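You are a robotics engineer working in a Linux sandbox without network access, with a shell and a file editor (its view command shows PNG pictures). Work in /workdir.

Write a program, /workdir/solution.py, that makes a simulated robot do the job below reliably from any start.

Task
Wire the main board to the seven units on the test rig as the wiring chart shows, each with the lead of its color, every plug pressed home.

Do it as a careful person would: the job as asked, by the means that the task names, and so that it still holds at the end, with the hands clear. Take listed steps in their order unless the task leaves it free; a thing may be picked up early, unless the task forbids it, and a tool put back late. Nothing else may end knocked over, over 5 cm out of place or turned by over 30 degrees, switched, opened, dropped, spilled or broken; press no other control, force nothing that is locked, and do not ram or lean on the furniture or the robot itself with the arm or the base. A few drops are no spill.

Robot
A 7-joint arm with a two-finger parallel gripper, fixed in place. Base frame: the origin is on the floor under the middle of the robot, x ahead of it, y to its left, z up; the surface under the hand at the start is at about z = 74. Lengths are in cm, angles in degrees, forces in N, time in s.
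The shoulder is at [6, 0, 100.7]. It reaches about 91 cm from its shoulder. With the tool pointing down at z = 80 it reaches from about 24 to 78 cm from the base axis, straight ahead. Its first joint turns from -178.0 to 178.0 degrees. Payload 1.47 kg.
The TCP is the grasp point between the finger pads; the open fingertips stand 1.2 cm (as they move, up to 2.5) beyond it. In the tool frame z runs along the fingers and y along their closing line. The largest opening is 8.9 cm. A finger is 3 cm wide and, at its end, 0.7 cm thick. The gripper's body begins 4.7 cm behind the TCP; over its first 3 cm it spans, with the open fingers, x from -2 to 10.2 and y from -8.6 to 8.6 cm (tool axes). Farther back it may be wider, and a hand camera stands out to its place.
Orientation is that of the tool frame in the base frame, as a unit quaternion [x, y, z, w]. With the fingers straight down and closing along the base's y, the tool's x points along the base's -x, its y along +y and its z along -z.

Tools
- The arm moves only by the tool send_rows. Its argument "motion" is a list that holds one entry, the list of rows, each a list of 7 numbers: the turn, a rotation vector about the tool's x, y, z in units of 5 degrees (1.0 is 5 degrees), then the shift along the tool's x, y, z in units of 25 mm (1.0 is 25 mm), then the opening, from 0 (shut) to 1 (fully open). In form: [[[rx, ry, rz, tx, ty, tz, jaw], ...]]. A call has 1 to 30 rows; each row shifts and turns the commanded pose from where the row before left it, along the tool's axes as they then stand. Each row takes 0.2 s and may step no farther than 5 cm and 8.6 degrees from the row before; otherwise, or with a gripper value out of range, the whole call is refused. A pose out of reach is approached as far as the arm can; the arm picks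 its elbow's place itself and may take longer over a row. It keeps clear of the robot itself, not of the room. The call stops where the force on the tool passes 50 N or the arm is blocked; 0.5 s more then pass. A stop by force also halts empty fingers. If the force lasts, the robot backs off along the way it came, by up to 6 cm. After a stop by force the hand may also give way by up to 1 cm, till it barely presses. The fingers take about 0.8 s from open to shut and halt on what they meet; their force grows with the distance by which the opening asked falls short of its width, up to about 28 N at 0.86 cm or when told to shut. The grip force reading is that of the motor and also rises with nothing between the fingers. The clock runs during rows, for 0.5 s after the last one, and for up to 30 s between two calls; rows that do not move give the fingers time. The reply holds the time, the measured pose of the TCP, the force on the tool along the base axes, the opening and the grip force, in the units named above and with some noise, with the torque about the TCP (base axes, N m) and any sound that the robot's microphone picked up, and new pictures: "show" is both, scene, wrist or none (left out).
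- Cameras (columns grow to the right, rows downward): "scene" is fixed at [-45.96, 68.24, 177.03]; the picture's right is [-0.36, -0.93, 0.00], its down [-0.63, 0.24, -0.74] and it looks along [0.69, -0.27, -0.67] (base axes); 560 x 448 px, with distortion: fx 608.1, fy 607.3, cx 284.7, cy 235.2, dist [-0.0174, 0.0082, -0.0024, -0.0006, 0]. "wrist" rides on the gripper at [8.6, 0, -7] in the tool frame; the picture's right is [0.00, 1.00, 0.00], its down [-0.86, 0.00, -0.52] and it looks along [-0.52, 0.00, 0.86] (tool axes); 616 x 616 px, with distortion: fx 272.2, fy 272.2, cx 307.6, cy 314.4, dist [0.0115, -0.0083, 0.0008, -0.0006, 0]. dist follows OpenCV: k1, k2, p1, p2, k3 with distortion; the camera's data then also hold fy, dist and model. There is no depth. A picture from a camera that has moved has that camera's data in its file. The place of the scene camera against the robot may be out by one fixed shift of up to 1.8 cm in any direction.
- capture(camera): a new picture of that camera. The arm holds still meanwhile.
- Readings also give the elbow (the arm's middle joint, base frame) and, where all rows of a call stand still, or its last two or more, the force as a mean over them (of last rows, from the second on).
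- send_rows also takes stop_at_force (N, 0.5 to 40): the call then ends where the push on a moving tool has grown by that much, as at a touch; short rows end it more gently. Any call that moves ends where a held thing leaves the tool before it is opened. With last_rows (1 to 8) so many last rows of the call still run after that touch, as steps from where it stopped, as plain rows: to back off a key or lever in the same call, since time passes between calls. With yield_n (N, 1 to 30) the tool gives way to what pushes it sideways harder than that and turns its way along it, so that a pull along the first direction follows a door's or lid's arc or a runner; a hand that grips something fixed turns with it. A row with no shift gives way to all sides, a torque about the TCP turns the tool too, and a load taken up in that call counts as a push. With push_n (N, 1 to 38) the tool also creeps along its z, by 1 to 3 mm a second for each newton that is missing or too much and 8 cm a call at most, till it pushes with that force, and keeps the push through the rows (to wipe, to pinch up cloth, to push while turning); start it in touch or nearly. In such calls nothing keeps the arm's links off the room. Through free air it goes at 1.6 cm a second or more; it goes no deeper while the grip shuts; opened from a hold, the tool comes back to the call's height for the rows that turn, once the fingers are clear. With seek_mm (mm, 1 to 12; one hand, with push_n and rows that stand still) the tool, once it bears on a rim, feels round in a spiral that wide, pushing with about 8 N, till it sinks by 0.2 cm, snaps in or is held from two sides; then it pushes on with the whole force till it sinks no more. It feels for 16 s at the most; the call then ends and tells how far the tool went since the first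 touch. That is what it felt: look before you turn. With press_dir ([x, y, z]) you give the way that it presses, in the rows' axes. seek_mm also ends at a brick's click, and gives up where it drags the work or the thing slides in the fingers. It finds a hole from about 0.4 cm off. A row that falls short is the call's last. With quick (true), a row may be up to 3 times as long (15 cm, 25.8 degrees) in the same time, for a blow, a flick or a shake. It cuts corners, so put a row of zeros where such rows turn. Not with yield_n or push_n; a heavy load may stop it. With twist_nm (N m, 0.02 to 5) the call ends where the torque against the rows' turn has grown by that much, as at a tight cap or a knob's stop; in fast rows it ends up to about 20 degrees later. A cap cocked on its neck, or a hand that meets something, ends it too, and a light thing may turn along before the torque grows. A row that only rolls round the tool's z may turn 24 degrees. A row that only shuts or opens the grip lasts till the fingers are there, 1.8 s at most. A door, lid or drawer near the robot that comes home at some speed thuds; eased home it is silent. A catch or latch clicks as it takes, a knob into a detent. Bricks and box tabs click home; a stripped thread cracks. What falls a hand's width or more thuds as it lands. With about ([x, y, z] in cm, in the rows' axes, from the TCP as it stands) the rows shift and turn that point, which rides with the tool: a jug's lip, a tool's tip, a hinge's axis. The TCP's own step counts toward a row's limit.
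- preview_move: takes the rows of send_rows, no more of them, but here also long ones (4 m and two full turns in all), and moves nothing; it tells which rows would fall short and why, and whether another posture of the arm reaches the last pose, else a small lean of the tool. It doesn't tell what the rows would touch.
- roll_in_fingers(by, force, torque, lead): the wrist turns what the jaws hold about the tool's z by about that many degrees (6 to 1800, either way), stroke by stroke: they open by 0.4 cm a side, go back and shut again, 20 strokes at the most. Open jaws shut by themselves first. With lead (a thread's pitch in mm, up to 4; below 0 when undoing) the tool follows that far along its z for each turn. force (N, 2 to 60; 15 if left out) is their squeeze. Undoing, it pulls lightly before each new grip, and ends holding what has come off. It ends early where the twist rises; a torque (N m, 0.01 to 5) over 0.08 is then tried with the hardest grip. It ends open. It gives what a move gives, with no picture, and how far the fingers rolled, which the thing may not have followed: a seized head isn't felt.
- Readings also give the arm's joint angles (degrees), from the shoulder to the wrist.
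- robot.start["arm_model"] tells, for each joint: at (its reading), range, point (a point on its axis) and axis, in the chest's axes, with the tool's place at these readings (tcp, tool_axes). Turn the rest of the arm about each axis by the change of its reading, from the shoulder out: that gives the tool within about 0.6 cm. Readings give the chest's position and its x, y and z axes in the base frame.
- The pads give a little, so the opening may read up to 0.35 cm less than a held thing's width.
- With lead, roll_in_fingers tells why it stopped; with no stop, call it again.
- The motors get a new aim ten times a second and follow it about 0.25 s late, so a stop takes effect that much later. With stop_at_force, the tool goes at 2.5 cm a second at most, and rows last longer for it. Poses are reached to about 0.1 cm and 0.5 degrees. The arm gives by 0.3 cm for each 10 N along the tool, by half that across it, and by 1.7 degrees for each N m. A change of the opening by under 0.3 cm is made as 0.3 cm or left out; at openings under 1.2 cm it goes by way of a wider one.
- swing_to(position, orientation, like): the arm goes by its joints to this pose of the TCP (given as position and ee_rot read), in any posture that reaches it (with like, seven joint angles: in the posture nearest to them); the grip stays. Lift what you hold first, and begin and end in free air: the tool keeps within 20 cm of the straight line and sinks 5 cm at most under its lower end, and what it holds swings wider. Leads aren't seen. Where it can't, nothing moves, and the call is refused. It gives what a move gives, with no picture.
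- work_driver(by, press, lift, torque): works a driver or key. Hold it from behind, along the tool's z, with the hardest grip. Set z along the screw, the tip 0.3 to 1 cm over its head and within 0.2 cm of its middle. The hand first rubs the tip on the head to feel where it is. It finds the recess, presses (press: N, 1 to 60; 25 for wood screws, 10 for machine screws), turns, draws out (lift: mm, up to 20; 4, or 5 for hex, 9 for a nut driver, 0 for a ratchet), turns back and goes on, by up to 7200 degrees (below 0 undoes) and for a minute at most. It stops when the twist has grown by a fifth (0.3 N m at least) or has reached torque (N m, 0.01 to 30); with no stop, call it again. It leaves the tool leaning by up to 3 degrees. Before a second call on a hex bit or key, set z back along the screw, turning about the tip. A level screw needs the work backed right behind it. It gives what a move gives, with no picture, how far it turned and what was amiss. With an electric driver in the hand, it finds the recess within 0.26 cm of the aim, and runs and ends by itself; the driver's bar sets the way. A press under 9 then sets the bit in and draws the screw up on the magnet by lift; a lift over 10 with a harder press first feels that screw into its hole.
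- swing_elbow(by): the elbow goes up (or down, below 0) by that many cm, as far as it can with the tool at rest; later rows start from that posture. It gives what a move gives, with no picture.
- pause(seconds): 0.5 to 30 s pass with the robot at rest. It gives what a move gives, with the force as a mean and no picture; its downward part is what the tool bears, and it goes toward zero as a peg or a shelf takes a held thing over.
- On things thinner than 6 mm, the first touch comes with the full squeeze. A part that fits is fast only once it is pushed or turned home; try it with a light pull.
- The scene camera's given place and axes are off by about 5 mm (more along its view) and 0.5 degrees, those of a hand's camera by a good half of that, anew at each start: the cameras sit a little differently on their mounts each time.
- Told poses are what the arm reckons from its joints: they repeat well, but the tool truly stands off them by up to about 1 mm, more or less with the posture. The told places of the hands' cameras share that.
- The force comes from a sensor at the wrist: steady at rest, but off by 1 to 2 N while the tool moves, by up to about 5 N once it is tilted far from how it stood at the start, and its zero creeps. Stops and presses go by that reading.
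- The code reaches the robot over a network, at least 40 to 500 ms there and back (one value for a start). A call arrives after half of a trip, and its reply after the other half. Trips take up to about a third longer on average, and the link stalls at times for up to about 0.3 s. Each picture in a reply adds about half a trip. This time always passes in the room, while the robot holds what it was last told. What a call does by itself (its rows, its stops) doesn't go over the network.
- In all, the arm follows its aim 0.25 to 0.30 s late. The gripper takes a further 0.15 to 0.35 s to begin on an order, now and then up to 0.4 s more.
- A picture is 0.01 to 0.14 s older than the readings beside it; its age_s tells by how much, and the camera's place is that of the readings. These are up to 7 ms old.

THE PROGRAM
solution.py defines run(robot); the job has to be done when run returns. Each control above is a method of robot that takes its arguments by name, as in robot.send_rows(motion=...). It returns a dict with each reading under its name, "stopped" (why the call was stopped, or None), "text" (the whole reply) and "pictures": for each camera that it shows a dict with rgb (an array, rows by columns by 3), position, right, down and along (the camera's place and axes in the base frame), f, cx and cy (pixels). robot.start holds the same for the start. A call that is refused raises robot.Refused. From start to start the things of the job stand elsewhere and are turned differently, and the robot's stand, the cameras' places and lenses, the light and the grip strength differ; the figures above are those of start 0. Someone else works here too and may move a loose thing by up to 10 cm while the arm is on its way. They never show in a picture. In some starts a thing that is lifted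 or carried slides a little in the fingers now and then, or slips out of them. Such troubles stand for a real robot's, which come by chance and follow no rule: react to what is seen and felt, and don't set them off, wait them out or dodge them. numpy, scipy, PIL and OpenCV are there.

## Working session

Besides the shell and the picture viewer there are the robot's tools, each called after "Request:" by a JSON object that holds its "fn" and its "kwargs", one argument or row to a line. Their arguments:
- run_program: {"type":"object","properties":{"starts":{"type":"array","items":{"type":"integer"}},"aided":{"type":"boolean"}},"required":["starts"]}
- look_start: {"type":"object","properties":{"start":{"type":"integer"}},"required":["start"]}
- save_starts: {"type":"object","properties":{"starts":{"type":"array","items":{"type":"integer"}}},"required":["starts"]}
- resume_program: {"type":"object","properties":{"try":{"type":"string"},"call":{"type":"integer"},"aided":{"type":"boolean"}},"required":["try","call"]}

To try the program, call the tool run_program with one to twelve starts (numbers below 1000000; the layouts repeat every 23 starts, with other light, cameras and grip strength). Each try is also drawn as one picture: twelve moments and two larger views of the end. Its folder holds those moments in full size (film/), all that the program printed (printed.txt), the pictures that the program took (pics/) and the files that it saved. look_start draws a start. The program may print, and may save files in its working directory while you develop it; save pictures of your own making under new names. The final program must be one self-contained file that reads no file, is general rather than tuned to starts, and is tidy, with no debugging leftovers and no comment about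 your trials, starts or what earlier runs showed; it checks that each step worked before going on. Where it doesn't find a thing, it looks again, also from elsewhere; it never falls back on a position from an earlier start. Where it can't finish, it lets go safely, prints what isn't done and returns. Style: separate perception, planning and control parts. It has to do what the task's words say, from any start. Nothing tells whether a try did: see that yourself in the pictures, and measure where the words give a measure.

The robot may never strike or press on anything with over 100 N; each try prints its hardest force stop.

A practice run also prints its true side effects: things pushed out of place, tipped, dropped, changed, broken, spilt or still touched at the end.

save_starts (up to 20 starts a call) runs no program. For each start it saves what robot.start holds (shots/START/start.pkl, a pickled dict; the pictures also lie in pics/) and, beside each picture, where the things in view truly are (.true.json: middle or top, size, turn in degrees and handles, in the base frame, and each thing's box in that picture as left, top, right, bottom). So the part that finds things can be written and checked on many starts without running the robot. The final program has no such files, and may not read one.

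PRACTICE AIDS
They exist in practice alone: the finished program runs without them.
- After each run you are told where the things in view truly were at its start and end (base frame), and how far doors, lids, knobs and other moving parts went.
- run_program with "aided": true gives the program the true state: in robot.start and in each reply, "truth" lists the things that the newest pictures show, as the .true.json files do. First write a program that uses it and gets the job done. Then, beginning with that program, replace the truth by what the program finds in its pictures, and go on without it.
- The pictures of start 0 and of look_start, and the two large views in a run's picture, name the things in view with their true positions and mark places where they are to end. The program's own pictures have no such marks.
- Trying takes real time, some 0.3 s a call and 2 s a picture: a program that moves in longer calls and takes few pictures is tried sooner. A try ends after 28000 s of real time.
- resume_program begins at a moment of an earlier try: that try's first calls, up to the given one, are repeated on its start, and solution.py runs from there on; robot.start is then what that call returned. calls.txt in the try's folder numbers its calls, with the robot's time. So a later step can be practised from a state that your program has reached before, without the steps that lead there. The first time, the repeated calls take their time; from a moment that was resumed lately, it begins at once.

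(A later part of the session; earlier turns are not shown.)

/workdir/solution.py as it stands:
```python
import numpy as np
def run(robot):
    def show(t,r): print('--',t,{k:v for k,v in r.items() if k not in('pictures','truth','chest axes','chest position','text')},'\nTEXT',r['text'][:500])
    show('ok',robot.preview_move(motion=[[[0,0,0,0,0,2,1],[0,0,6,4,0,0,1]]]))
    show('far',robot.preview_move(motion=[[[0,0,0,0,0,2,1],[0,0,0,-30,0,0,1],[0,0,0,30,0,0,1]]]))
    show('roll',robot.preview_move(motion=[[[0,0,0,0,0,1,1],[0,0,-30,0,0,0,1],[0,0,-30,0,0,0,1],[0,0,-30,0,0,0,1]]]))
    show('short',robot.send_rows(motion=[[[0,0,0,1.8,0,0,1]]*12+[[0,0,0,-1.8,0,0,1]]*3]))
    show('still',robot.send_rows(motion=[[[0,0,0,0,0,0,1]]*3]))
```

View /workdir/tmp/o.png

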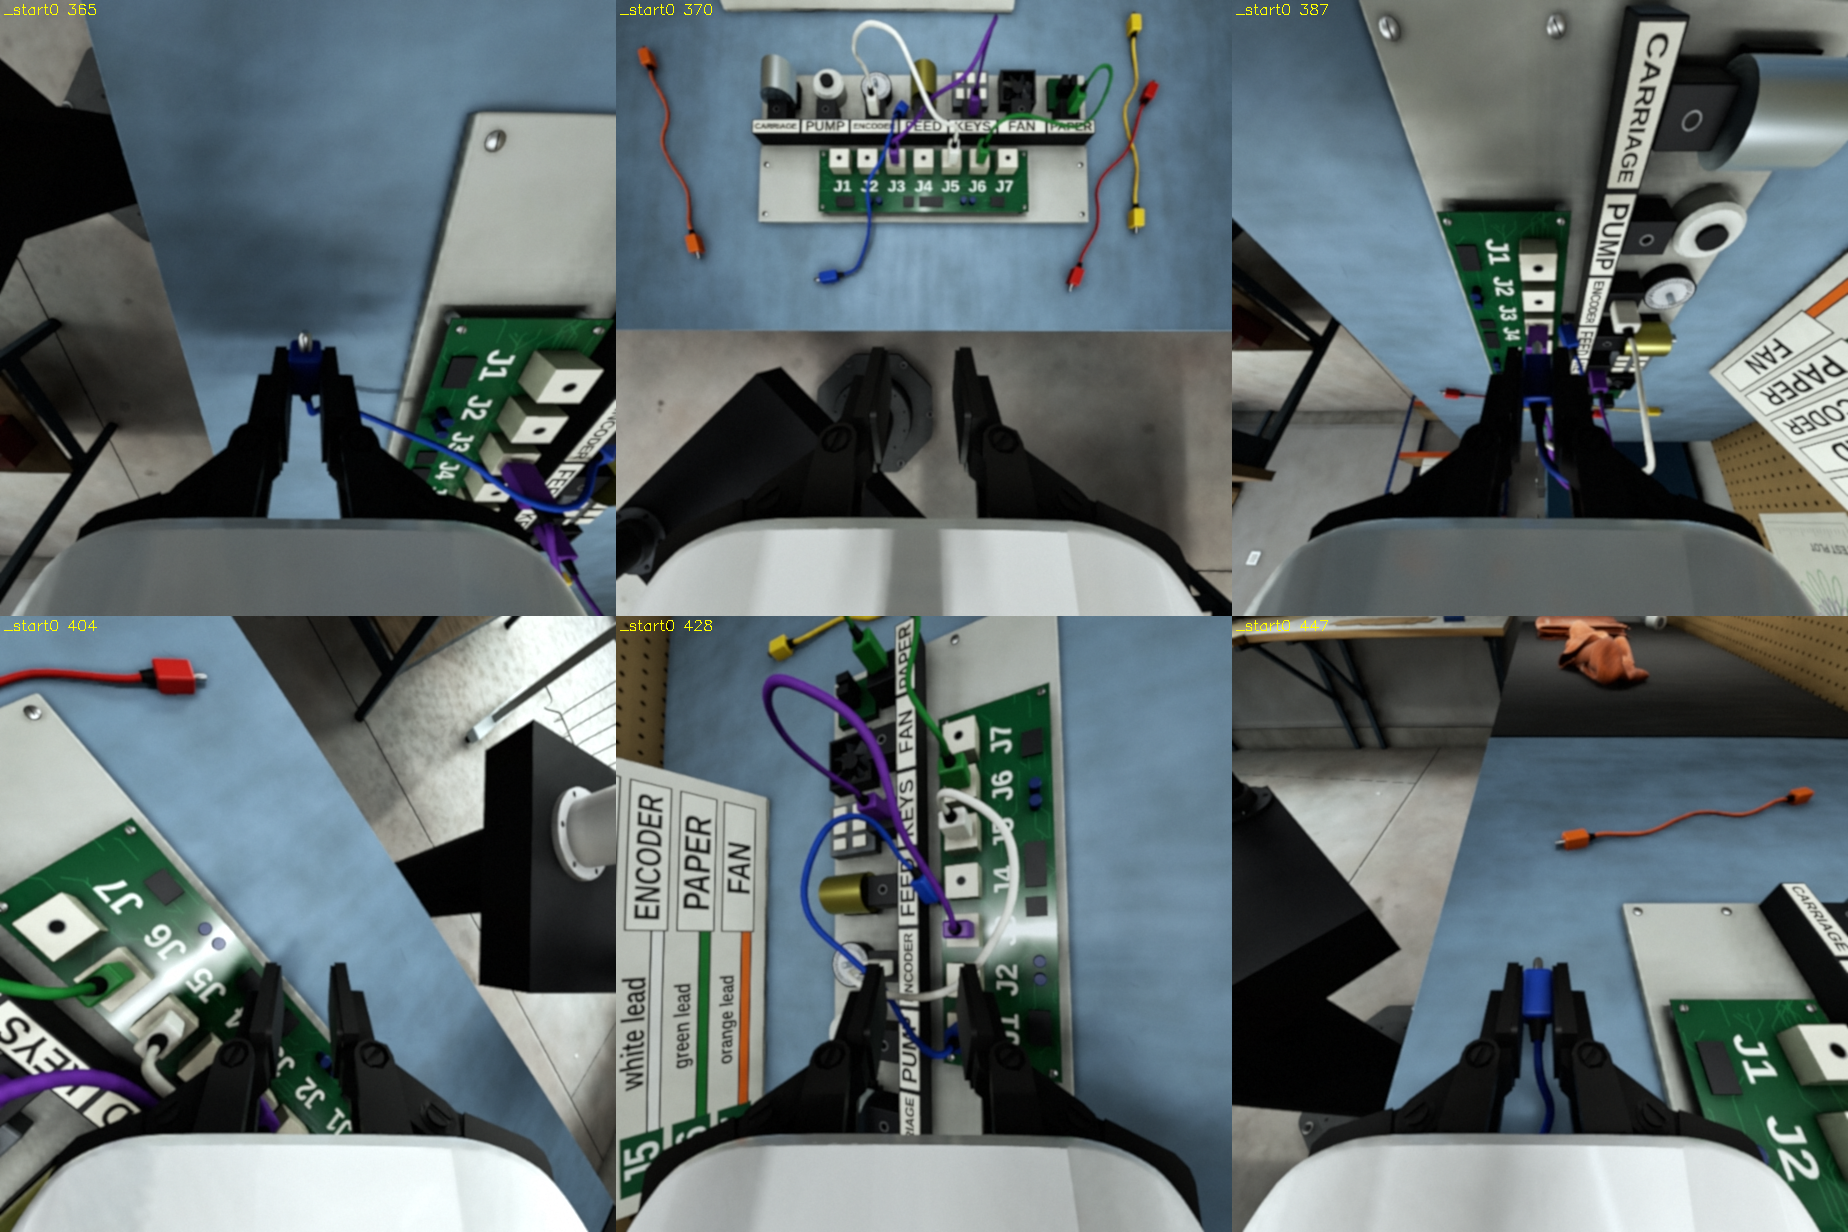

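```bash
cd /workdir; wc -l src/*; cat mk.sh; cat src/a_geom.py src/b1_view.py src/b2_rig.py
```

```text
  102 src/a_geom.py
   98 src/b1_view.py
   96 src/b2_rig.py
   83 src/b3_chart.py
  245 src/b4_plug.py
  187 src/c_kin.py
  200 src/c_plan.py
  132 src/d_arm.py
  410 src/e_job.py
 1553 total
#!/bin/bash
# usage: mk.sh [dev]
cd /workdir; cat src/[a-e]*.py > solution.py; [ -n "$1" ] && cat tmp/$1.py >> solution.py; python -m py_compile solution.py && wc -l solution.py
import contextlib
import itertools
from collections import namedtuple

import cv2
import numpy as np
from scipy.optimize import least_squares, linear_sum_assignment
from scipy.spatial.transform import Rotation

# ---------------------------------------------------------------- geometry

UP = np.array([0.0, 0.0, 1.0])
BENCH_Z = 74.0


class Pose(namedtuple("Pose", "p R")):
    """A rigid transform: position in cm and rotation matrix."""

    def __matmul__(self, other):
        return Pose(self.p + self.R @ other.p, self.R @ other.R)

    def inverse(self):
        return Pose(-self.R.T @ self.p, self.R.T)

    def out(self, points):
        """Points given in this frame, in the parent's frame."""
        return np.asarray(points, float) @ self.R.T + self.p

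    def into(self, points):
        """Points given in the parent's frame, in this frame."""
        return (np.asarray(points, float) - self.p) @ self.R

    def moved(self, shift):
        """Shifted along the parent's axes."""
        return Pose(self.p + np.asarray(shift, float), self.R)

    def at(self, point):
        """Shifted along its own axes."""
        return Pose(self.out(point), self.R)

    def turned(self, axis, degrees):
        """Turned about one of its own axes."""
        return Pose(self.p, self.R @ turn(axis, degrees))


def unit(vector):
    vector = np.asarray(vector, float)
    return vector / np.linalg.norm(vector, axis=-1, keepdims=True)


def turn(axis, degrees):
    return Rotation.from_rotvec(unit(axis) * np.radians(degrees)).as_matrix()


def rotvec(matrix):
    return Rotation.from_matrix(matrix).as_rotvec()


def from_rotvec(vector):
    return Rotation.from_rotvec(vector).as_matrix()


def angle_between(first, second):
    """The angle in degrees between two rotation matrices."""
    return float(np.degrees(np.linalg.norm(rotvec(first.T @ second))))


def axes(z, x):
    """The rotation whose third axis is z and whose first axis is nearest to x."""
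    z = unit(z)
    y = unit(np.cross(z, x))
    return np.column_stack([np.cross(y, z), y, z])


def level(degrees):
    """The level unit vector with this heading."""
    return np.array([np.cos(np.radians(degrees)), np.sin(np.radians(degrees)), 0.0])


def heading(vector):
    return float(np.degrees(np.arctan2(vector[1], vector[0])))


def wrap(degrees):
    return (degrees + 180.0) % 360.0 - 180.0


def blend(first, second, share):
    return Pose(first.p + share * (second.p - first.p),
                first.R @ from_rotvec(share * rotvec(first.R.T @ second.R)))


def subdivide(start, waypoints, step, swing):
    """Poses along the waypoints, at most `step` cm and `swing` degrees apart."""
    poses = []
    for goal in waypoints:
        count = int(max(1, np.ceil(np.linalg.norm(goal.p - start.p) / step),
                        np.ceil(angle_between(start.R, goal.R) / swing)))
        poses += [blend(start, goal, (i + 1) / count) for i in range(count)]
        start = goal
    return poses


# ---------------------------------------------------------------- perception: pictures

# Range of hue in degrees and least saturation of each lead's plastic; white is told apart otherwise.
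HUES = {"red": (-14, 9, 0.5), "orange": (11, 33, 0.5), "yellow": (40, 64, 0.48), "green": (108, 141, 0.48),
        "blue": (217, 243, 0.52), "purple": (251, 295, 0.42)}


class View:
    """A picture with the camera that took it."""

    def __init__(self, picture, mount=None, rig=None):
        self.rgb, self.rig = picture["rgb"], rig
        self.matrix = np.array([[picture["f"], 0, picture["cx"]],
                                [0, picture.get("fy", picture["f"]), picture["cy"]], [0, 0, 1]])
        self.dist = np.array(picture.get("dist", np.zeros(5)), float)
        told = np.column_stack([picture["right"], picture["down"], picture["along"]])
        self.told = Pose(np.array(picture["position"], float), from_rotvec(rotvec(told)))
        self.camera = self.told if mount is None else self.told @ mount
        self.hsv = cv2.cvtColor(cv2.GaussianBlur(self.rgb.astype(np.float32) / 255, (0, 0), 0.6), cv2.COLOR_RGB2HSV)
        self.kept = {}

    def layers(self, colour):
        """An image of four layers: likeness to a lead's colour, darkness, not hidden by the hand, not before the rig."""
        if colour not in self.kept:
            clear, plain = np.ones((2, *self.rgb.shape[:2]), np.float32)
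            clear[520:] = 0
            if self.rig is not None:
                rows, cols = np.indices(plain.shape)[:, ::2, ::2]
                place = self.rig.into(self.on_level(np.column_stack([cols.ravel(), rows.ravel()]), BENCH_Z + 0.4))
                plain = cv2.resize(np.float32((abs(place[:, 0]) > 23) | (abs(place[:, 1] - 3.5) > 11)).reshape(rows.shape),
                                   plain.shape[::-1])
            self.kept[colour] = np.dstack([likeness(self, colour) * clear, darkness(self), clear, plain]).astype(np.float32)
        return self.kept[colour]

    def project(self, points, camera=None):
        """Pixels of points in the base frame; far outside the picture for what is behind the camera."""
        local = (camera or self.camera).into(points)
        depth = np.maximum(local[..., 2], 1e-3)
        x, y = local[..., 0] / depth, local[..., 1] / depth
        k1, k2, p1, p2, k3 = self.dist
        r2 = np.minimum(x * x + y * y, 3.0)
        gain = 1 + r2 * (k1 + r2 * (k2 + r2 * k3))
        bent = np.stack([x * gain + 2 * p1 * x * y + p2 * (r2 + 2 * x * x),
                         y * gain + p1 * (r2 + 2 * y * y) + 2 * p2 * x * y], axis=-1)
        return np.clip(bent * np.diag(self.matrix)[:2] + self.matrix[:2, 2], -9999, 9999)

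    def rays(self, pixels):
        flat = cv2.undistortPoints(np.asarray(pixels, float).reshape(-1, 1, 2), self.matrix, self.dist)[:, 0]
        return unit(np.column_stack([flat, np.ones(len(flat))]) @ self.camera.R.T)

    def on_level(self, pixels, z):
        """Where the pixels' rays meet the level plane at height z."""
        rays = self.rays(pixels)
        return self.camera.p + rays * (z - self.camera.p[2]) / np.minimum(rays[:, 2:], -1e-3)

    def scale(self, points):
        """Pixels per cm at these points."""
        return self.matrix[0, 0] / np.maximum(self.camera.into(points)[..., 2], 1.0)

    def sample(self, image, points):
        """The image's values at a 2-D array of points; 0 outside the picture."""
        pixels = self.project(points).astype(np.float32)
        return cv2.remap(image, pixels[..., 0], pixels[..., 1], cv2.INTER_LINEAR)


def grid(frame, xs, ys):
    """Points in the frame's x-y plane; rows follow ys and columns follow xs."""
    x, y = np.meshgrid(xs, ys)
    return frame.out(np.stack([x, y, np.zeros_like(x)], axis=-1))


def hue_mask(hsv, low, high, saturation):
    return ((hsv[..., 0] - low) % 360 <= high - low) & (hsv[..., 1] >= saturation) & (hsv[..., 2] > 0.06)


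def disc(radius):
    return cv2.getStructuringElement(cv2.MORPH_ELLIPSE, (2 * radius + 1, 2 * radius + 1))


def locate_board(view):
    """The rig's rough frame from the green main board in one picture, and how well the board shows."""
    pitch = 0.5
    xs, ys = np.arange(0, 100, pitch), np.arange(-80, 80, pitch)
    green = hue_mask(view.hsv, 115, 180, 0.35).astype(np.float32)
    flat = view.sample(green, grid(Pose(UP * (BENCH_Z + 1.8), np.eye(3)), xs, ys))
    offsets = grid(Pose(np.zeros(3), np.eye(3)), *[np.arange(-19, 19.1, pitch)] * 2)
    found = []
    for angle in range(0, 180, 3):
        beyond = np.maximum(abs(offsets @ level(angle)) - 14, abs(offsets @ level(angle + 90)) - 4.5)
        inside, ring = beyond < 0, (beyond > 0.5) & (beyond < 3.5)
        scores = cv2.filter2D(flat, -1, inside / inside.sum() - 2 * ring / ring.sum(), borderType=cv2.BORDER_CONSTANT)
        _, score, _, (col, row) = cv2.minMaxLoc(scores)
        middle = np.array([xs[col], ys[row], BENCH_Z])
        facing = angle if level(angle + 90) @ middle > 0 else angle + 180
        found.append((Pose(middle + 1.8 * level(facing + 90), turn(UP, facing)), score))
    return max(found, key=lambda item: item[1])


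# ---------------------------------------------------------------- perception: the rig

# The rig's frame: origin on the bench under J4, x along the row toward J7, y toward the units.
# The board's sockets come first, from J1 on; then the units' sockets, in the same direction.
COUNT = 7
SOCKETS = np.array([[3.6 * (i - 3), 0.0, 3.8] for i in range(COUNT)] +
                   [[6.4 * (i - 3), 6.8, 3.4] for i in range(COUNT)])
PATCH_PITCH = 0.05


def grey(view):
    return view.rgb.astype(np.float32).mean(axis=2)


def peak(scores):
    """The column and row of the highest score, to a fraction of a pixel, and that score."""
    _, best, _, (col, row) = cv2.minMaxLoc(scores)
    place = np.array([col, row], float)
    if 0 < col < scores.shape[1] - 1 and 0 < row < scores.shape[0] - 1:
        for axis, (a, b) in enumerate((scores[row, [col - 1, col + 1]], scores[[row - 1, row + 1], col])):
            place[axis] += 0.5 * (a - b) / min(a - 2 * best + b, -1e-9)
    return place, best


def align_row(view, rig):
    """The rig's frame, refined by the row of white sockets, and how well they match."""
    pitch, reach = 0.1, 4.0
    xs, ys = np.arange(-13.2, 13.25, pitch), np.arange(-1.8, 1.85, pitch)
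    x, y = np.meshgrid((xs + 1.8) % 3.6 - 1.8, ys)
    pattern = (np.maximum(abs(x), abs(y)) < 1.25) & (np.hypot(x, y) > 0.4) & (abs(xs) < 12.2)
    whiteness = view.rgb.min(axis=2).astype(np.float32)
    found = []
    for angle in np.arange(-7.0, 7.1, 1.0):
        frame = rig @ Pose(UP * SOCKETS[0, 2], turn(UP, angle))
        flat = view.sample(whiteness, grid(frame, np.arange(xs[0] - reach, xs[-1] + reach, pitch),
                                           np.arange(ys[0] - reach, ys[-1] + reach, pitch)))
        place, score = peak(cv2.matchTemplate(flat, pattern.astype(np.float32), cv2.TM_CCOEFF_NORMED))
        found.append((Pose(frame.out(np.r_[place * pitch - reach, -SOCKETS[0, 2]]), frame.R), score))
    return max(found, key=lambda item: item[1])


def mouth_pattern(on_board, slot):
    """What a socket's mouth looks like: dark in white on the board, a bright rim in black at a unit."""
    x, y = np.meshgrid(*[np.arange(-0.95, 0.96, PATCH_PITCH)] * 2)
    beyond = np.maximum(abs(x) - 0.33, abs(y) - 0.72) if slot else np.hypot(x, y) - 0.34
    pattern = beyond > 0 if on_board else np.where(beyond > 0.06, 0.35, np.where(beyond > -0.03, 1.0, 0.0))
    return cv2.GaussianBlur(pattern.astype(np.float32), (0, 0), 1.2)


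def spot_mouths(view, rig, reach):
    """For each socket mouth seen near its expected place: its number, its pixel and whether it is a slot."""
    image, spots = grey(view), []
    steps = np.arange(-0.95 - reach, 0.96 + reach, PATCH_PITCH)
    for index, place in enumerate(SOCKETS):
        frame = rig @ Pose(place, np.eye(3))
        if view.scale(frame.p) < 9:
            continue
        patch = view.sample(image, grid(frame, steps, steps))
        matches = [peak(cv2.matchTemplate(patch, mouth_pattern(index < COUNT, slot), cv2.TM_CCOEFF_NORMED))
                   for slot in (False, True)]
        slot = bool(matches[1][1] > matches[0][1])
        shift, score = matches[slot]
        if score > (0.8 if index < COUNT else 0.55):
            spots.append((index, view.project(frame.out(np.r_[shift * PATCH_PITCH - reach, 0])), slot))
    return spots


def calibrate(views, rig):
    """The rig's frame and the hand camera's mounting error from views in different wrist poses.

    Also returns each socket's balance of votes for being a slot, and how many views agree with the result."""
    def unpack(x):
        return rig @ Pose(x[:3], turn(UP, x[3])), Pose(x[4:7], from_rotvec(np.radians(x[7:10])))

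    def misses(x):
        frame, mount = unpack(x)
        return [view.project(frame.out(SOCKETS[index]), view.told @ mount) - pixel for view, index, pixel, _ in spots]

    def residuals(x):
        return np.r_[np.ravel(misses(x)), x[4:7] / 0.3, x[7:10] / 0.3]

    x = np.zeros(10)
    for reach in (0.9, 0.5):
        frame, mount = unpack(x)
        for view in views:
            view.camera = view.told @ mount
        spots = [(view, *spot) for view in views for spot in spot_mouths(view, frame, reach)]
        x = least_squares(residuals, x, loss="soft_l1", f_scale=0.7).x
    frame, mount = unpack(x)
    good = [spot for spot, miss in zip(spots, misses(x)) if np.linalg.norm(miss) < 2.5]
    slots = [sum(1 if slot else -1 for _, index, _, slot in good if index == i) for i in range(len(SOCKETS))]
    for view in views:
        view.camera = view.told @ mount
    return frame, mount, slots, sum(sum(spot[0] is view for spot in good) >= 5 for view in views)
```

```bash
cd /workdir; cat src/b3_chart.py src/b4_plug.py
```

```text
# ---------------------------------------------------------------- perception: the wiring chart

# The chart's frame: origin in the middle of its lower edge, x to the right, y up its face.
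CHART_ROWS = 24.4 - 3.64 * np.arange(COUNT)


def standardised(image):
    image = image.astype(np.float32) - image.mean()
    return image / (np.linalg.norm(image) + 1e-6)


def chart_pattern(xs, ys):
    """How white the chart is where, leaving aside what its rows say."""
    x, y = np.meshgrid(xs, ys)
    rise = (y[..., None] - CHART_ROWS)
    pattern = np.where((abs(x) < 21) & (y > 0) & (y < 30), 1.0, 0.3)
    for left, right, middle, half, shade in ((-19.7, -14.1, 0, 1.5, 0.25), (-14.1, 5, -0.75, 0.5, 0.3),
                                             (-9, 0, 0.7, 0.6, 0.7), (8, 16.5, 0, 0.9, 0.6)):
        pattern[(x > left) & (x < right) & (abs(rise - middle).min(axis=2) < half)] = shade
    pattern[(abs(x + 0.9) < 18.3) & (abs(y - 28.2) < 1.2)] = 0.55
    return cv2.GaussianBlur(pattern.astype(np.float32), (0, 0), 1.0)


def locate_chart(view, rig):
    """The chart's frame behind the rig, and how well it matches."""
    def frame(x):
        return rig @ Pose(np.r_[x[:2], 0], turn(UP, x[2]) @ turn([1, 0, 0], 60))

    pitch, reach = 0.33, 18.0
    xs, ys = np.arange(-23, 23, pitch), np.arange(-1, 32, pitch)
    pattern = chart_pattern(xs, ys)
    whiteness = cv2.GaussianBlur(view.rgb.min(axis=2).astype(np.float32), (0, 0), 2.0)
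    found = []
    for depth, yaw in itertools.product(np.arange(14, 36, 1.0), np.arange(-24, 25, 3.0)):
        flat = view.sample(whiteness, grid(frame([0, depth, yaw]), np.arange(xs[0] - reach, xs[-1] + reach, pitch), ys))
        place, score = peak(cv2.matchTemplate(flat, pattern, cv2.TM_CCOEFF_NORMED))
        found.append((score, np.r_[([0, depth, 0] + (place[0] * pitch - reach) * level(yaw))[:2], yaw]))

    def misses(x):
        return (standardised(view.sample(whiteness, grid(frame(x), xs, ys))) - standardised(pattern)).ravel()

    def slopes(x):
        return np.column_stack([misses(x + step) - misses(x - step) for step in 0.1 * np.eye(3)]) / 0.2

    best = least_squares(misses, max(found, key=lambda item: item[0])[1], slopes, max_nfev=30)
    return frame(best.x), 1 - best.cost


def word(view, frame, half_width, half_height):
    """The word printed round the frame's origin, cut to its ink and brought to one size."""
    patch = view.sample(grey(view), grid(frame, np.linspace(-half_width, half_width, 240),
                                         np.linspace(half_height, -half_height, 56)))
    ink = 1 - patch / (cv2.dilate(patch, np.ones((56, 25), np.uint8)) + 1)
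    ink /= np.percentile(ink, 97) + 1e-3
    cols = np.flatnonzero(ink[18:38].max(axis=0) > 0.6)
    inked = ink[:, 60:180].mean(axis=1) > 0.2
    rows = np.flatnonzero(inked & (np.cumsum(~inked) == np.cumsum(~inked)[28]))
    if len(cols) < 20 or len(rows) < 8:
        return np.zeros((16, 96), np.float32)
    cut = cv2.resize(ink[rows[0]:rows[-1] + 1, cols[0]:cols[-1] + 1], (96, 16), interpolation=cv2.INTER_AREA)
    return standardised(cv2.GaussianBlur(cut, (0, 0), 1.2))


def read_chart(chart_view, chart, rig_view, rig):
    """For each board socket its lead's colour and its unit's place in the row, and how sure that is."""
    names = list(HUES) + ["white"]
    shares = np.zeros((COUNT, len(names)))
    for row, y in enumerate(CHART_ROWS):
        bar = chart_view.sample(chart_view.rgb.astype(np.float32) / 255,
                                grid(chart, np.linspace(-12, 3, 40), y - 0.75 + np.linspace(-0.15, 0.15, 3)))
        hsv = cv2.cvtColor(bar, cv2.COLOR_RGB2HSV)
        shares[row] = [hue_mask(hsv, low - 4, high + 4, 0.35).mean() for low, high, _ in HUES.values()] + \
                      [(hsv[..., 1] < 0.25).mean()]
    charted = [word(chart_view, chart @ Pose(np.array([12.2, y, 0]), np.eye(3)), 6.7, 1.2) for y in CHART_ROWS]
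    labels = [word(rig_view, rig @ Pose(place - [0, 2.35, 0], np.eye(3)), 2.92, 0.68) for place in SOCKETS[COUNT:]]
    alike = np.array([[(first * second).sum() for second in labels] for first in charted])
    rows, colours = linear_sum_assignment(-shares)
    units = linear_sum_assignment(-alike)[1]
    rivals = np.where(np.eye(COUNT, dtype=bool)[units], -1, alike).max(axis=1)
    return ([(names[colour], int(place)) for colour, place in zip(colours, units)],
            min(shares[rows, colours].min() / 2, np.sort(alike[rows, units] - rivals)[1]))


# ---------------------------------------------------------------- perception: plugs and leads

# A plug's frame: origin in the middle of its body, z toward its pin, y across its wider faces.
ROUND_BODY, FLAT_BODY = np.array([0.7, 0.7, 1.2]), np.array([0.6, 0.9, 1.2])
PIN_LENGTH, BOOT_LENGTH = 0.9, 0.9
# The shifts (0 to 2) and turns (3 to 5) along a plug's own axes that a fit may use.
ANY_WAY, SLIDING = (0, 1, 2, 3, 4, 5), (1, 2, 3)

Lead = namedtuple("Lead", "colour body board unit")


def ramp(values, zero, one):
    return np.clip((values - zero) / (one - zero), 0, 1)


def likeness(view, colour):
    """How much each pixel looks like a lead's plastic, from 0 to 1."""
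    hue, saturation, value = np.moveaxis(view.hsv, 2, 0)
    if colour != "white":
        low, high, least = HUES[colour]
        return (ramp(abs(wrap(hue - (low + high) / 2)) - (high - low) / 2, 3, -3)
                * ramp(saturation, least - 0.1, least + 0.1) * ramp(value, 0.04, 0.08))
    bench = hue_mask(view.hsv, 185, 220, 0.1).astype(np.float32) + 1e-6
    around = cv2.blur(np.dstack([saturation * bench, value * bench, bench]), (61, 61))
    tint, shine = around[..., 0] / around[..., 2], around[..., 1] / around[..., 2]
    bluish = abs(wrap(hue - 205)) < 70
    return (ramp(saturation / np.where(bluish, np.clip(tint, 0.12, 0.4), 0.4), 0.65, 0.35)
            * ramp(value / (shine + 1e-3), 0.3, 0.5)).astype(np.float32)


def darkness(view):
    """How much each pixel looks like a plug's black boot, from 0 to 1."""
    value = view.hsv[..., 2]
    around = cv2.morphologyEx(value, cv2.MORPH_CLOSE, np.ones((31, 31), np.uint8))
    return ramp(value / np.clip(around, 0.1, 0.6), 0.55, 0.2)


def ray_gap(origins, rays, half):
    """By how much each ray passes outside a box round the origin; below 0 where it goes through."""
    a, b = [1, 2, 0], [2, 0, 1]
    first, second = rays[a], rays[b]
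    gaps = abs(origins[a] * second - origins[b] * first) - half[a, None] * abs(second) - half[b, None] * abs(first)
    return (gaps / np.sqrt(first ** 2 + second ** 2 + 1e-9)).max(axis=0)


class Outline:
    """The pictures round one place, against which a plug's pose is scored and fitted."""

    def __init__(self, views, lead, centre, pitch):
        self.lead, self.pitch = lead, pitch
        steps = np.arange(-2.7, 2.71, pitch)
        parts = []
        for view in views:
            points = grid(Pose(centre, axes(centre - view.camera.p, view.camera.R[:, 0])), steps, steps)
            blur = 0.5 * pitch * view.scale(centre)
            layers = view.sample(cv2.GaussianBlur(view.layers(lead.colour), (0, 0), blur), points).reshape(-1, 4)
            rays = unit(points.reshape(-1, 3) - view.camera.p)
            soft = np.hypot(0.7 * pitch, 0.8 / view.scale(centre))
            parts.append(np.column_stack([layers, rays, np.tile(np.r_[view.camera.p, soft], (len(rays), 1))]))
        table = np.vstack(parts)
        table = table[table[:, 2] > 0.99].T.astype(np.float32)
        self.colour, self.dark, _, self.plain = table[:4]
        self.rays, self.origins, self.soft = table[4:7], table[7:10], table[10]

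    def draw(self, pose):
        """Where a plug in this pose shows its body, its boot and its pin, and each ray's gap to its body."""
        R, body = pose.R.T.astype(np.float32), self.lead.body
        origins, rays = R @ (self.origins - pose.p[:, None].astype(np.float32)), R @ self.rays

        def cover(along, half, rounding):
            gap = ray_gap(origins - np.float32([[0], [0], [along]]), rays, np.float32(half) - rounding) - rounding
            return 0.5 - 0.5 * np.tanh(gap / (1.2 * self.soft)), gap

        shell, gap = cover(0, body, 0.25)
        boot = cover(-body[2] - BOOT_LENGTH / 2, [0.33, 0.33, BOOT_LENGTH / 2], 0.25)[0]
        pin = cover(body[2] + PIN_LENGTH / 2, [*np.where(body[:2] > 0.8, 0.6, 0.2), PIN_LENGTH / 2], 0.12)[0]
        boot = boot * (1 - shell * (origins[2] > -body[2]))
        pin = pin * (1 - shell * (origins[2] < body[2]))
        return shell * (1 - boot) * (1 - pin), boot, pin, gap

    def misses(self, pose):
        """Colour missing inside the body, colour beyond it before the bare bench, and light on the boot."""
        shell, boot, pin, _ = self.draw(pose)
        excused = np.maximum(1 - self.plain, pin) if self.lead.colour == "white" else 0.7 * (1 - self.plain)
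        colour = (shell - self.colour) * np.where(shell < self.colour, 1 - excused, 1)
        return self.pitch * np.r_[colour, 0.7 * np.maximum(boot - self.dark, 0)]

    def cost(self, pose):
        return float((self.misses(pose) ** 2).sum())

    def fit(self, pose, freedom, rounds, height=None):
        """The best pose near this one; with `height`, its lowest point stays that far over the bench."""
        def nudged(step):
            moved = pose @ Pose(step[:3], from_rotvec(step[3:]))
            return moved if height is None else moved.moved(UP * (height - hover(self.lead, moved)))

        basis = np.eye(6)[list(freedom)]
        for _ in range(rounds):
            misses = self.misses(nudged(np.zeros(6)))
            slopes = np.array([self.misses(nudged(0.02 * step)) - misses for step in basis]) / 0.02
            pose = nudged(-np.linalg.solve(slopes @ slopes.T + 0.02 * np.eye(len(basis)), slopes @ misses) @ basis)
        return pose

    def quality(self, pose):
        """Near 1 where the colour fills the outline and ends at it, and the boot is dark."""
        shell, boot, _, gap = self.draw(pose)
        inside, ring = shell > 0.8, ((gap > 0.15) & (gap < 0.5)) * (0.1 + self.plain)
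        if inside.sum() * self.pitch ** 2 < 1.0:
            return 0.0
        pale = ((boot > 0.6) * (1 - self.dark)).sum() / ((boot > 0.6).sum() + 0.1 / self.pitch ** 2)
        return float(self.colour[inside].mean() - (self.colour * ring).sum() / (ring.sum() + 1e-3) - 0.3 * pale)


def hover(lead, plug):
    """How high a plug's lowest point is over the bench."""
    slopes = abs(plug.R[2])
    body, tip = slopes @ lead.body, -plug.R[2, 2] * (lead.body[2] + PIN_LENGTH) + 0.15
    return plug.p[2] - max(body, tip) - BENCH_Z


def plug_axes(yaw, pitch=0.0, roll=0.0):
    """A plug that points along a heading, dipped by `pitch`; without roll its x is up."""
    return axes(level(yaw), UP) @ turn([0, 1, 0], -pitch) @ turn(UP, roll)


def fit_lying(view, lead, centre):
    """The pose of a plug that lies flat near a place, and its quality."""
    rough = Outline([view], lead, centre, 0.2)
    guesses = sorted((Pose(centre, plug_axes(yaw)) for yaw in range(0, 360, 20)), key=rough.cost)
    best = min((rough.fit(guess, SLIDING, 5) for guess in guesses[:2]), key=rough.cost)
    fine = Outline([view], lead, best.p, 0.09)
    pose = fine.fit(best, SLIDING, 5)
    return pose, fine.quality(pose)


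def fit_standing(views, lead, centre):
    """The pose of a plug in whatever attitude near a place, and its quality."""
    rough = Outline(views, lead, centre, 0.2)
    guesses = sorted((Pose(centre, plug_axes(*angles))
                      for angles in itertools.product(range(0, 360, 20), (0, 30, 60), (0, 45, 90, 135))), key=rough.cost)
    pose = min((rough.fit(guess, ANY_WAY, 5) for guess in guesses[:6]), key=lambda fit: rough.cost(fit) + max(fit.R[2, 2], 0))
    fine = Outline(views, lead, pose.p, 0.09)
    pose = fine.fit(pose, ANY_WAY, 4)
    height = 0.0 if hover(lead, pose) < 0.35 else None
    pose = min((fine.fit(pose.turned(UP, roll), ANY_WAY, 6, height) for roll in (0, 45, 90, 135)), key=fine.cost)
    if height is not None and abs(pose.R[2, 2]) < 0.1:
        flat = fine.fit(Pose(pose.p, plug_axes(heading(pose.R[:, 2]))), SLIDING, 5, height)
        pose = flat if fine.cost(flat) < fine.cost(pose) + 0.25 * len(views) else pose
    return pose, fine.quality(pose)


def follow_plug(view, lead, plug, width):
    """A known plug's pose after a small shift over the bench; None if it no longer shows there.

    `width` is the size of its body along the pose's y."""
    lead = lead._replace(body=np.array([lead.body[:2].sum() - width / 2, width / 2, lead.body[2]]))
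    pose = plug
    for pitch in (0.25, 0.09):
        outline = Outline([view], lead, pose.p, pitch)
        pose = outline.fit(pose, SLIDING, 5, hover(lead, plug))
    return pose if outline.quality(pose) > 0.45 and np.linalg.norm(pose.p - plug.p) < 1.5 else None


def blobs(view, lead, z):
    """The pixels at which something of the lead's colour and of a plug's size shows, about at height z."""
    mask = view.layers(lead.colour)[..., 0] > 0.5
    depth = cv2.distanceTransform(mask.astype(np.uint8), cv2.DIST_L2, 5)
    peaks = (depth >= cv2.dilate(depth, disc(5))) & (depth > 1.9)
    if not peaks.any():
        return []
    pixels = np.argwhere(peaks)[:, ::-1]
    scales = view.scale(view.on_level(pixels, z))
    radii = depth[peaks] / scales
    found = []
    for index in np.argsort(-radii):
        pixel, scale = pixels[index], scales[index]
        if 0.42 < radii[index] < 1.7 and all(np.linalg.norm(pixel - other) > 1.8 * scale for other in found):
            near = np.argwhere(depth > 0.6 * radii[index] * scale)[:, ::-1]
            found.append(near[np.linalg.norm(near - pixel, axis=1) < 1.5 * scale].mean(axis=0))
    return found


def crossing(first, first_ray, second, second_ray):
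    """The point at which two rays come nearest, and how far apart they are there."""
    depths = np.linalg.lstsq(np.column_stack([first_ray, -second_ray]), second - first, rcond=None)[0]
    a, b = first + depths[0] * first_ray, second + depths[1] * second_ray
    return (a + b) / 2, float(np.linalg.norm(a - b))


def lying_plugs(view, lead, allowed):
    """The lead's plugs that one view shows on the bench, the clearest first."""
    found = []
    for pixel in blobs(view, lead, BENCH_Z + 0.7):
        place = view.on_level([pixel], BENCH_Z + lead.body[0])[0]
        if allowed(place, view):
            found.append(fit_lying(view, lead, place))
    return distinct(found, 0.6)


def standing_plugs(views, lead, allowed):
    """The lead's plugs in whatever attitude, from two views, the clearest first."""
    rays = [[view.rays([pixel])[0] for pixel in blobs(view, lead, BENCH_Z + 1.2)] for view in views]
    found = []
    for first, second in itertools.product(*rays):
        place, apart = crossing(views[0].camera.p, first, views[1].camera.p, second)
        if apart < 0.8 and -0.3 < place[2] - BENCH_Z < 6 and all(allowed(place, view) for view in views):
            found.append(fit_standing(views, lead, place))
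    return distinct(found, 0.55)


def distinct(found, least):
    kept = []
    for pose, quality in sorted(found, key=lambda item: -item[1]):
        if quality > least and all(np.linalg.norm(pose.p - other.p) > 1.5 for other in kept):
            kept.append(pose)
    return kept[:2]


def foreign(view, others, points):
    """How much each of these points looks like one of the other leads."""
    return np.max([view.sample(view.layers(other.colour), points)[..., 0] for other in others] + [0 * points[..., 0]], axis=0)


def crowded(view, plug, others):
    """Whether another lead lies where the fingers would come down beside this plug."""
    floor = Pose(np.r_[plug.p[:2], BENCH_Z + 0.3], axes(UP, plug.R[:, 2]))
    return foreign(view, others, grid(floor, np.arange(-1.8, 0.8, 0.1), np.arange(-2.3, 2.31, 0.1))).mean() > 0.025


def buried_length(view, lead, ends, others):
    """For how many cm other leads lie over the cord between these two plugs."""
    pitch = 0.15
    first, last = (end.out([0, 0, -2.2]) * [1, 1, 0] + UP * (BENCH_Z + 0.25) for end in ends)
    points = grid(Pose(first, axes(UP, last - first)), np.arange(0, np.linalg.norm(last - first) + pitch, pitch),
                  np.arange(-60, 61) * pitch)
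    own = view.sample(view.layers(lead.colour), points)[..., 0]
    rows = np.arange(len(own))
    bends = 0.05 * (rows[:, None] - rows) ** 2.0
    cost, buried = 0.3 * abs(rows - 60.0), np.zeros(len(rows))
    for shown, covered in zip(own.T, np.maximum(foreign(view, others, points) - own, 0).T):
        origin = np.argmin(cost + bends, axis=1)
        cost, buried = cost[origin] + bends[rows, origin] + 1 - shown, buried[origin] + covered * pitch
    return float(buried[np.argmin(cost + 0.3 * abs(rows - 60.0))])
```

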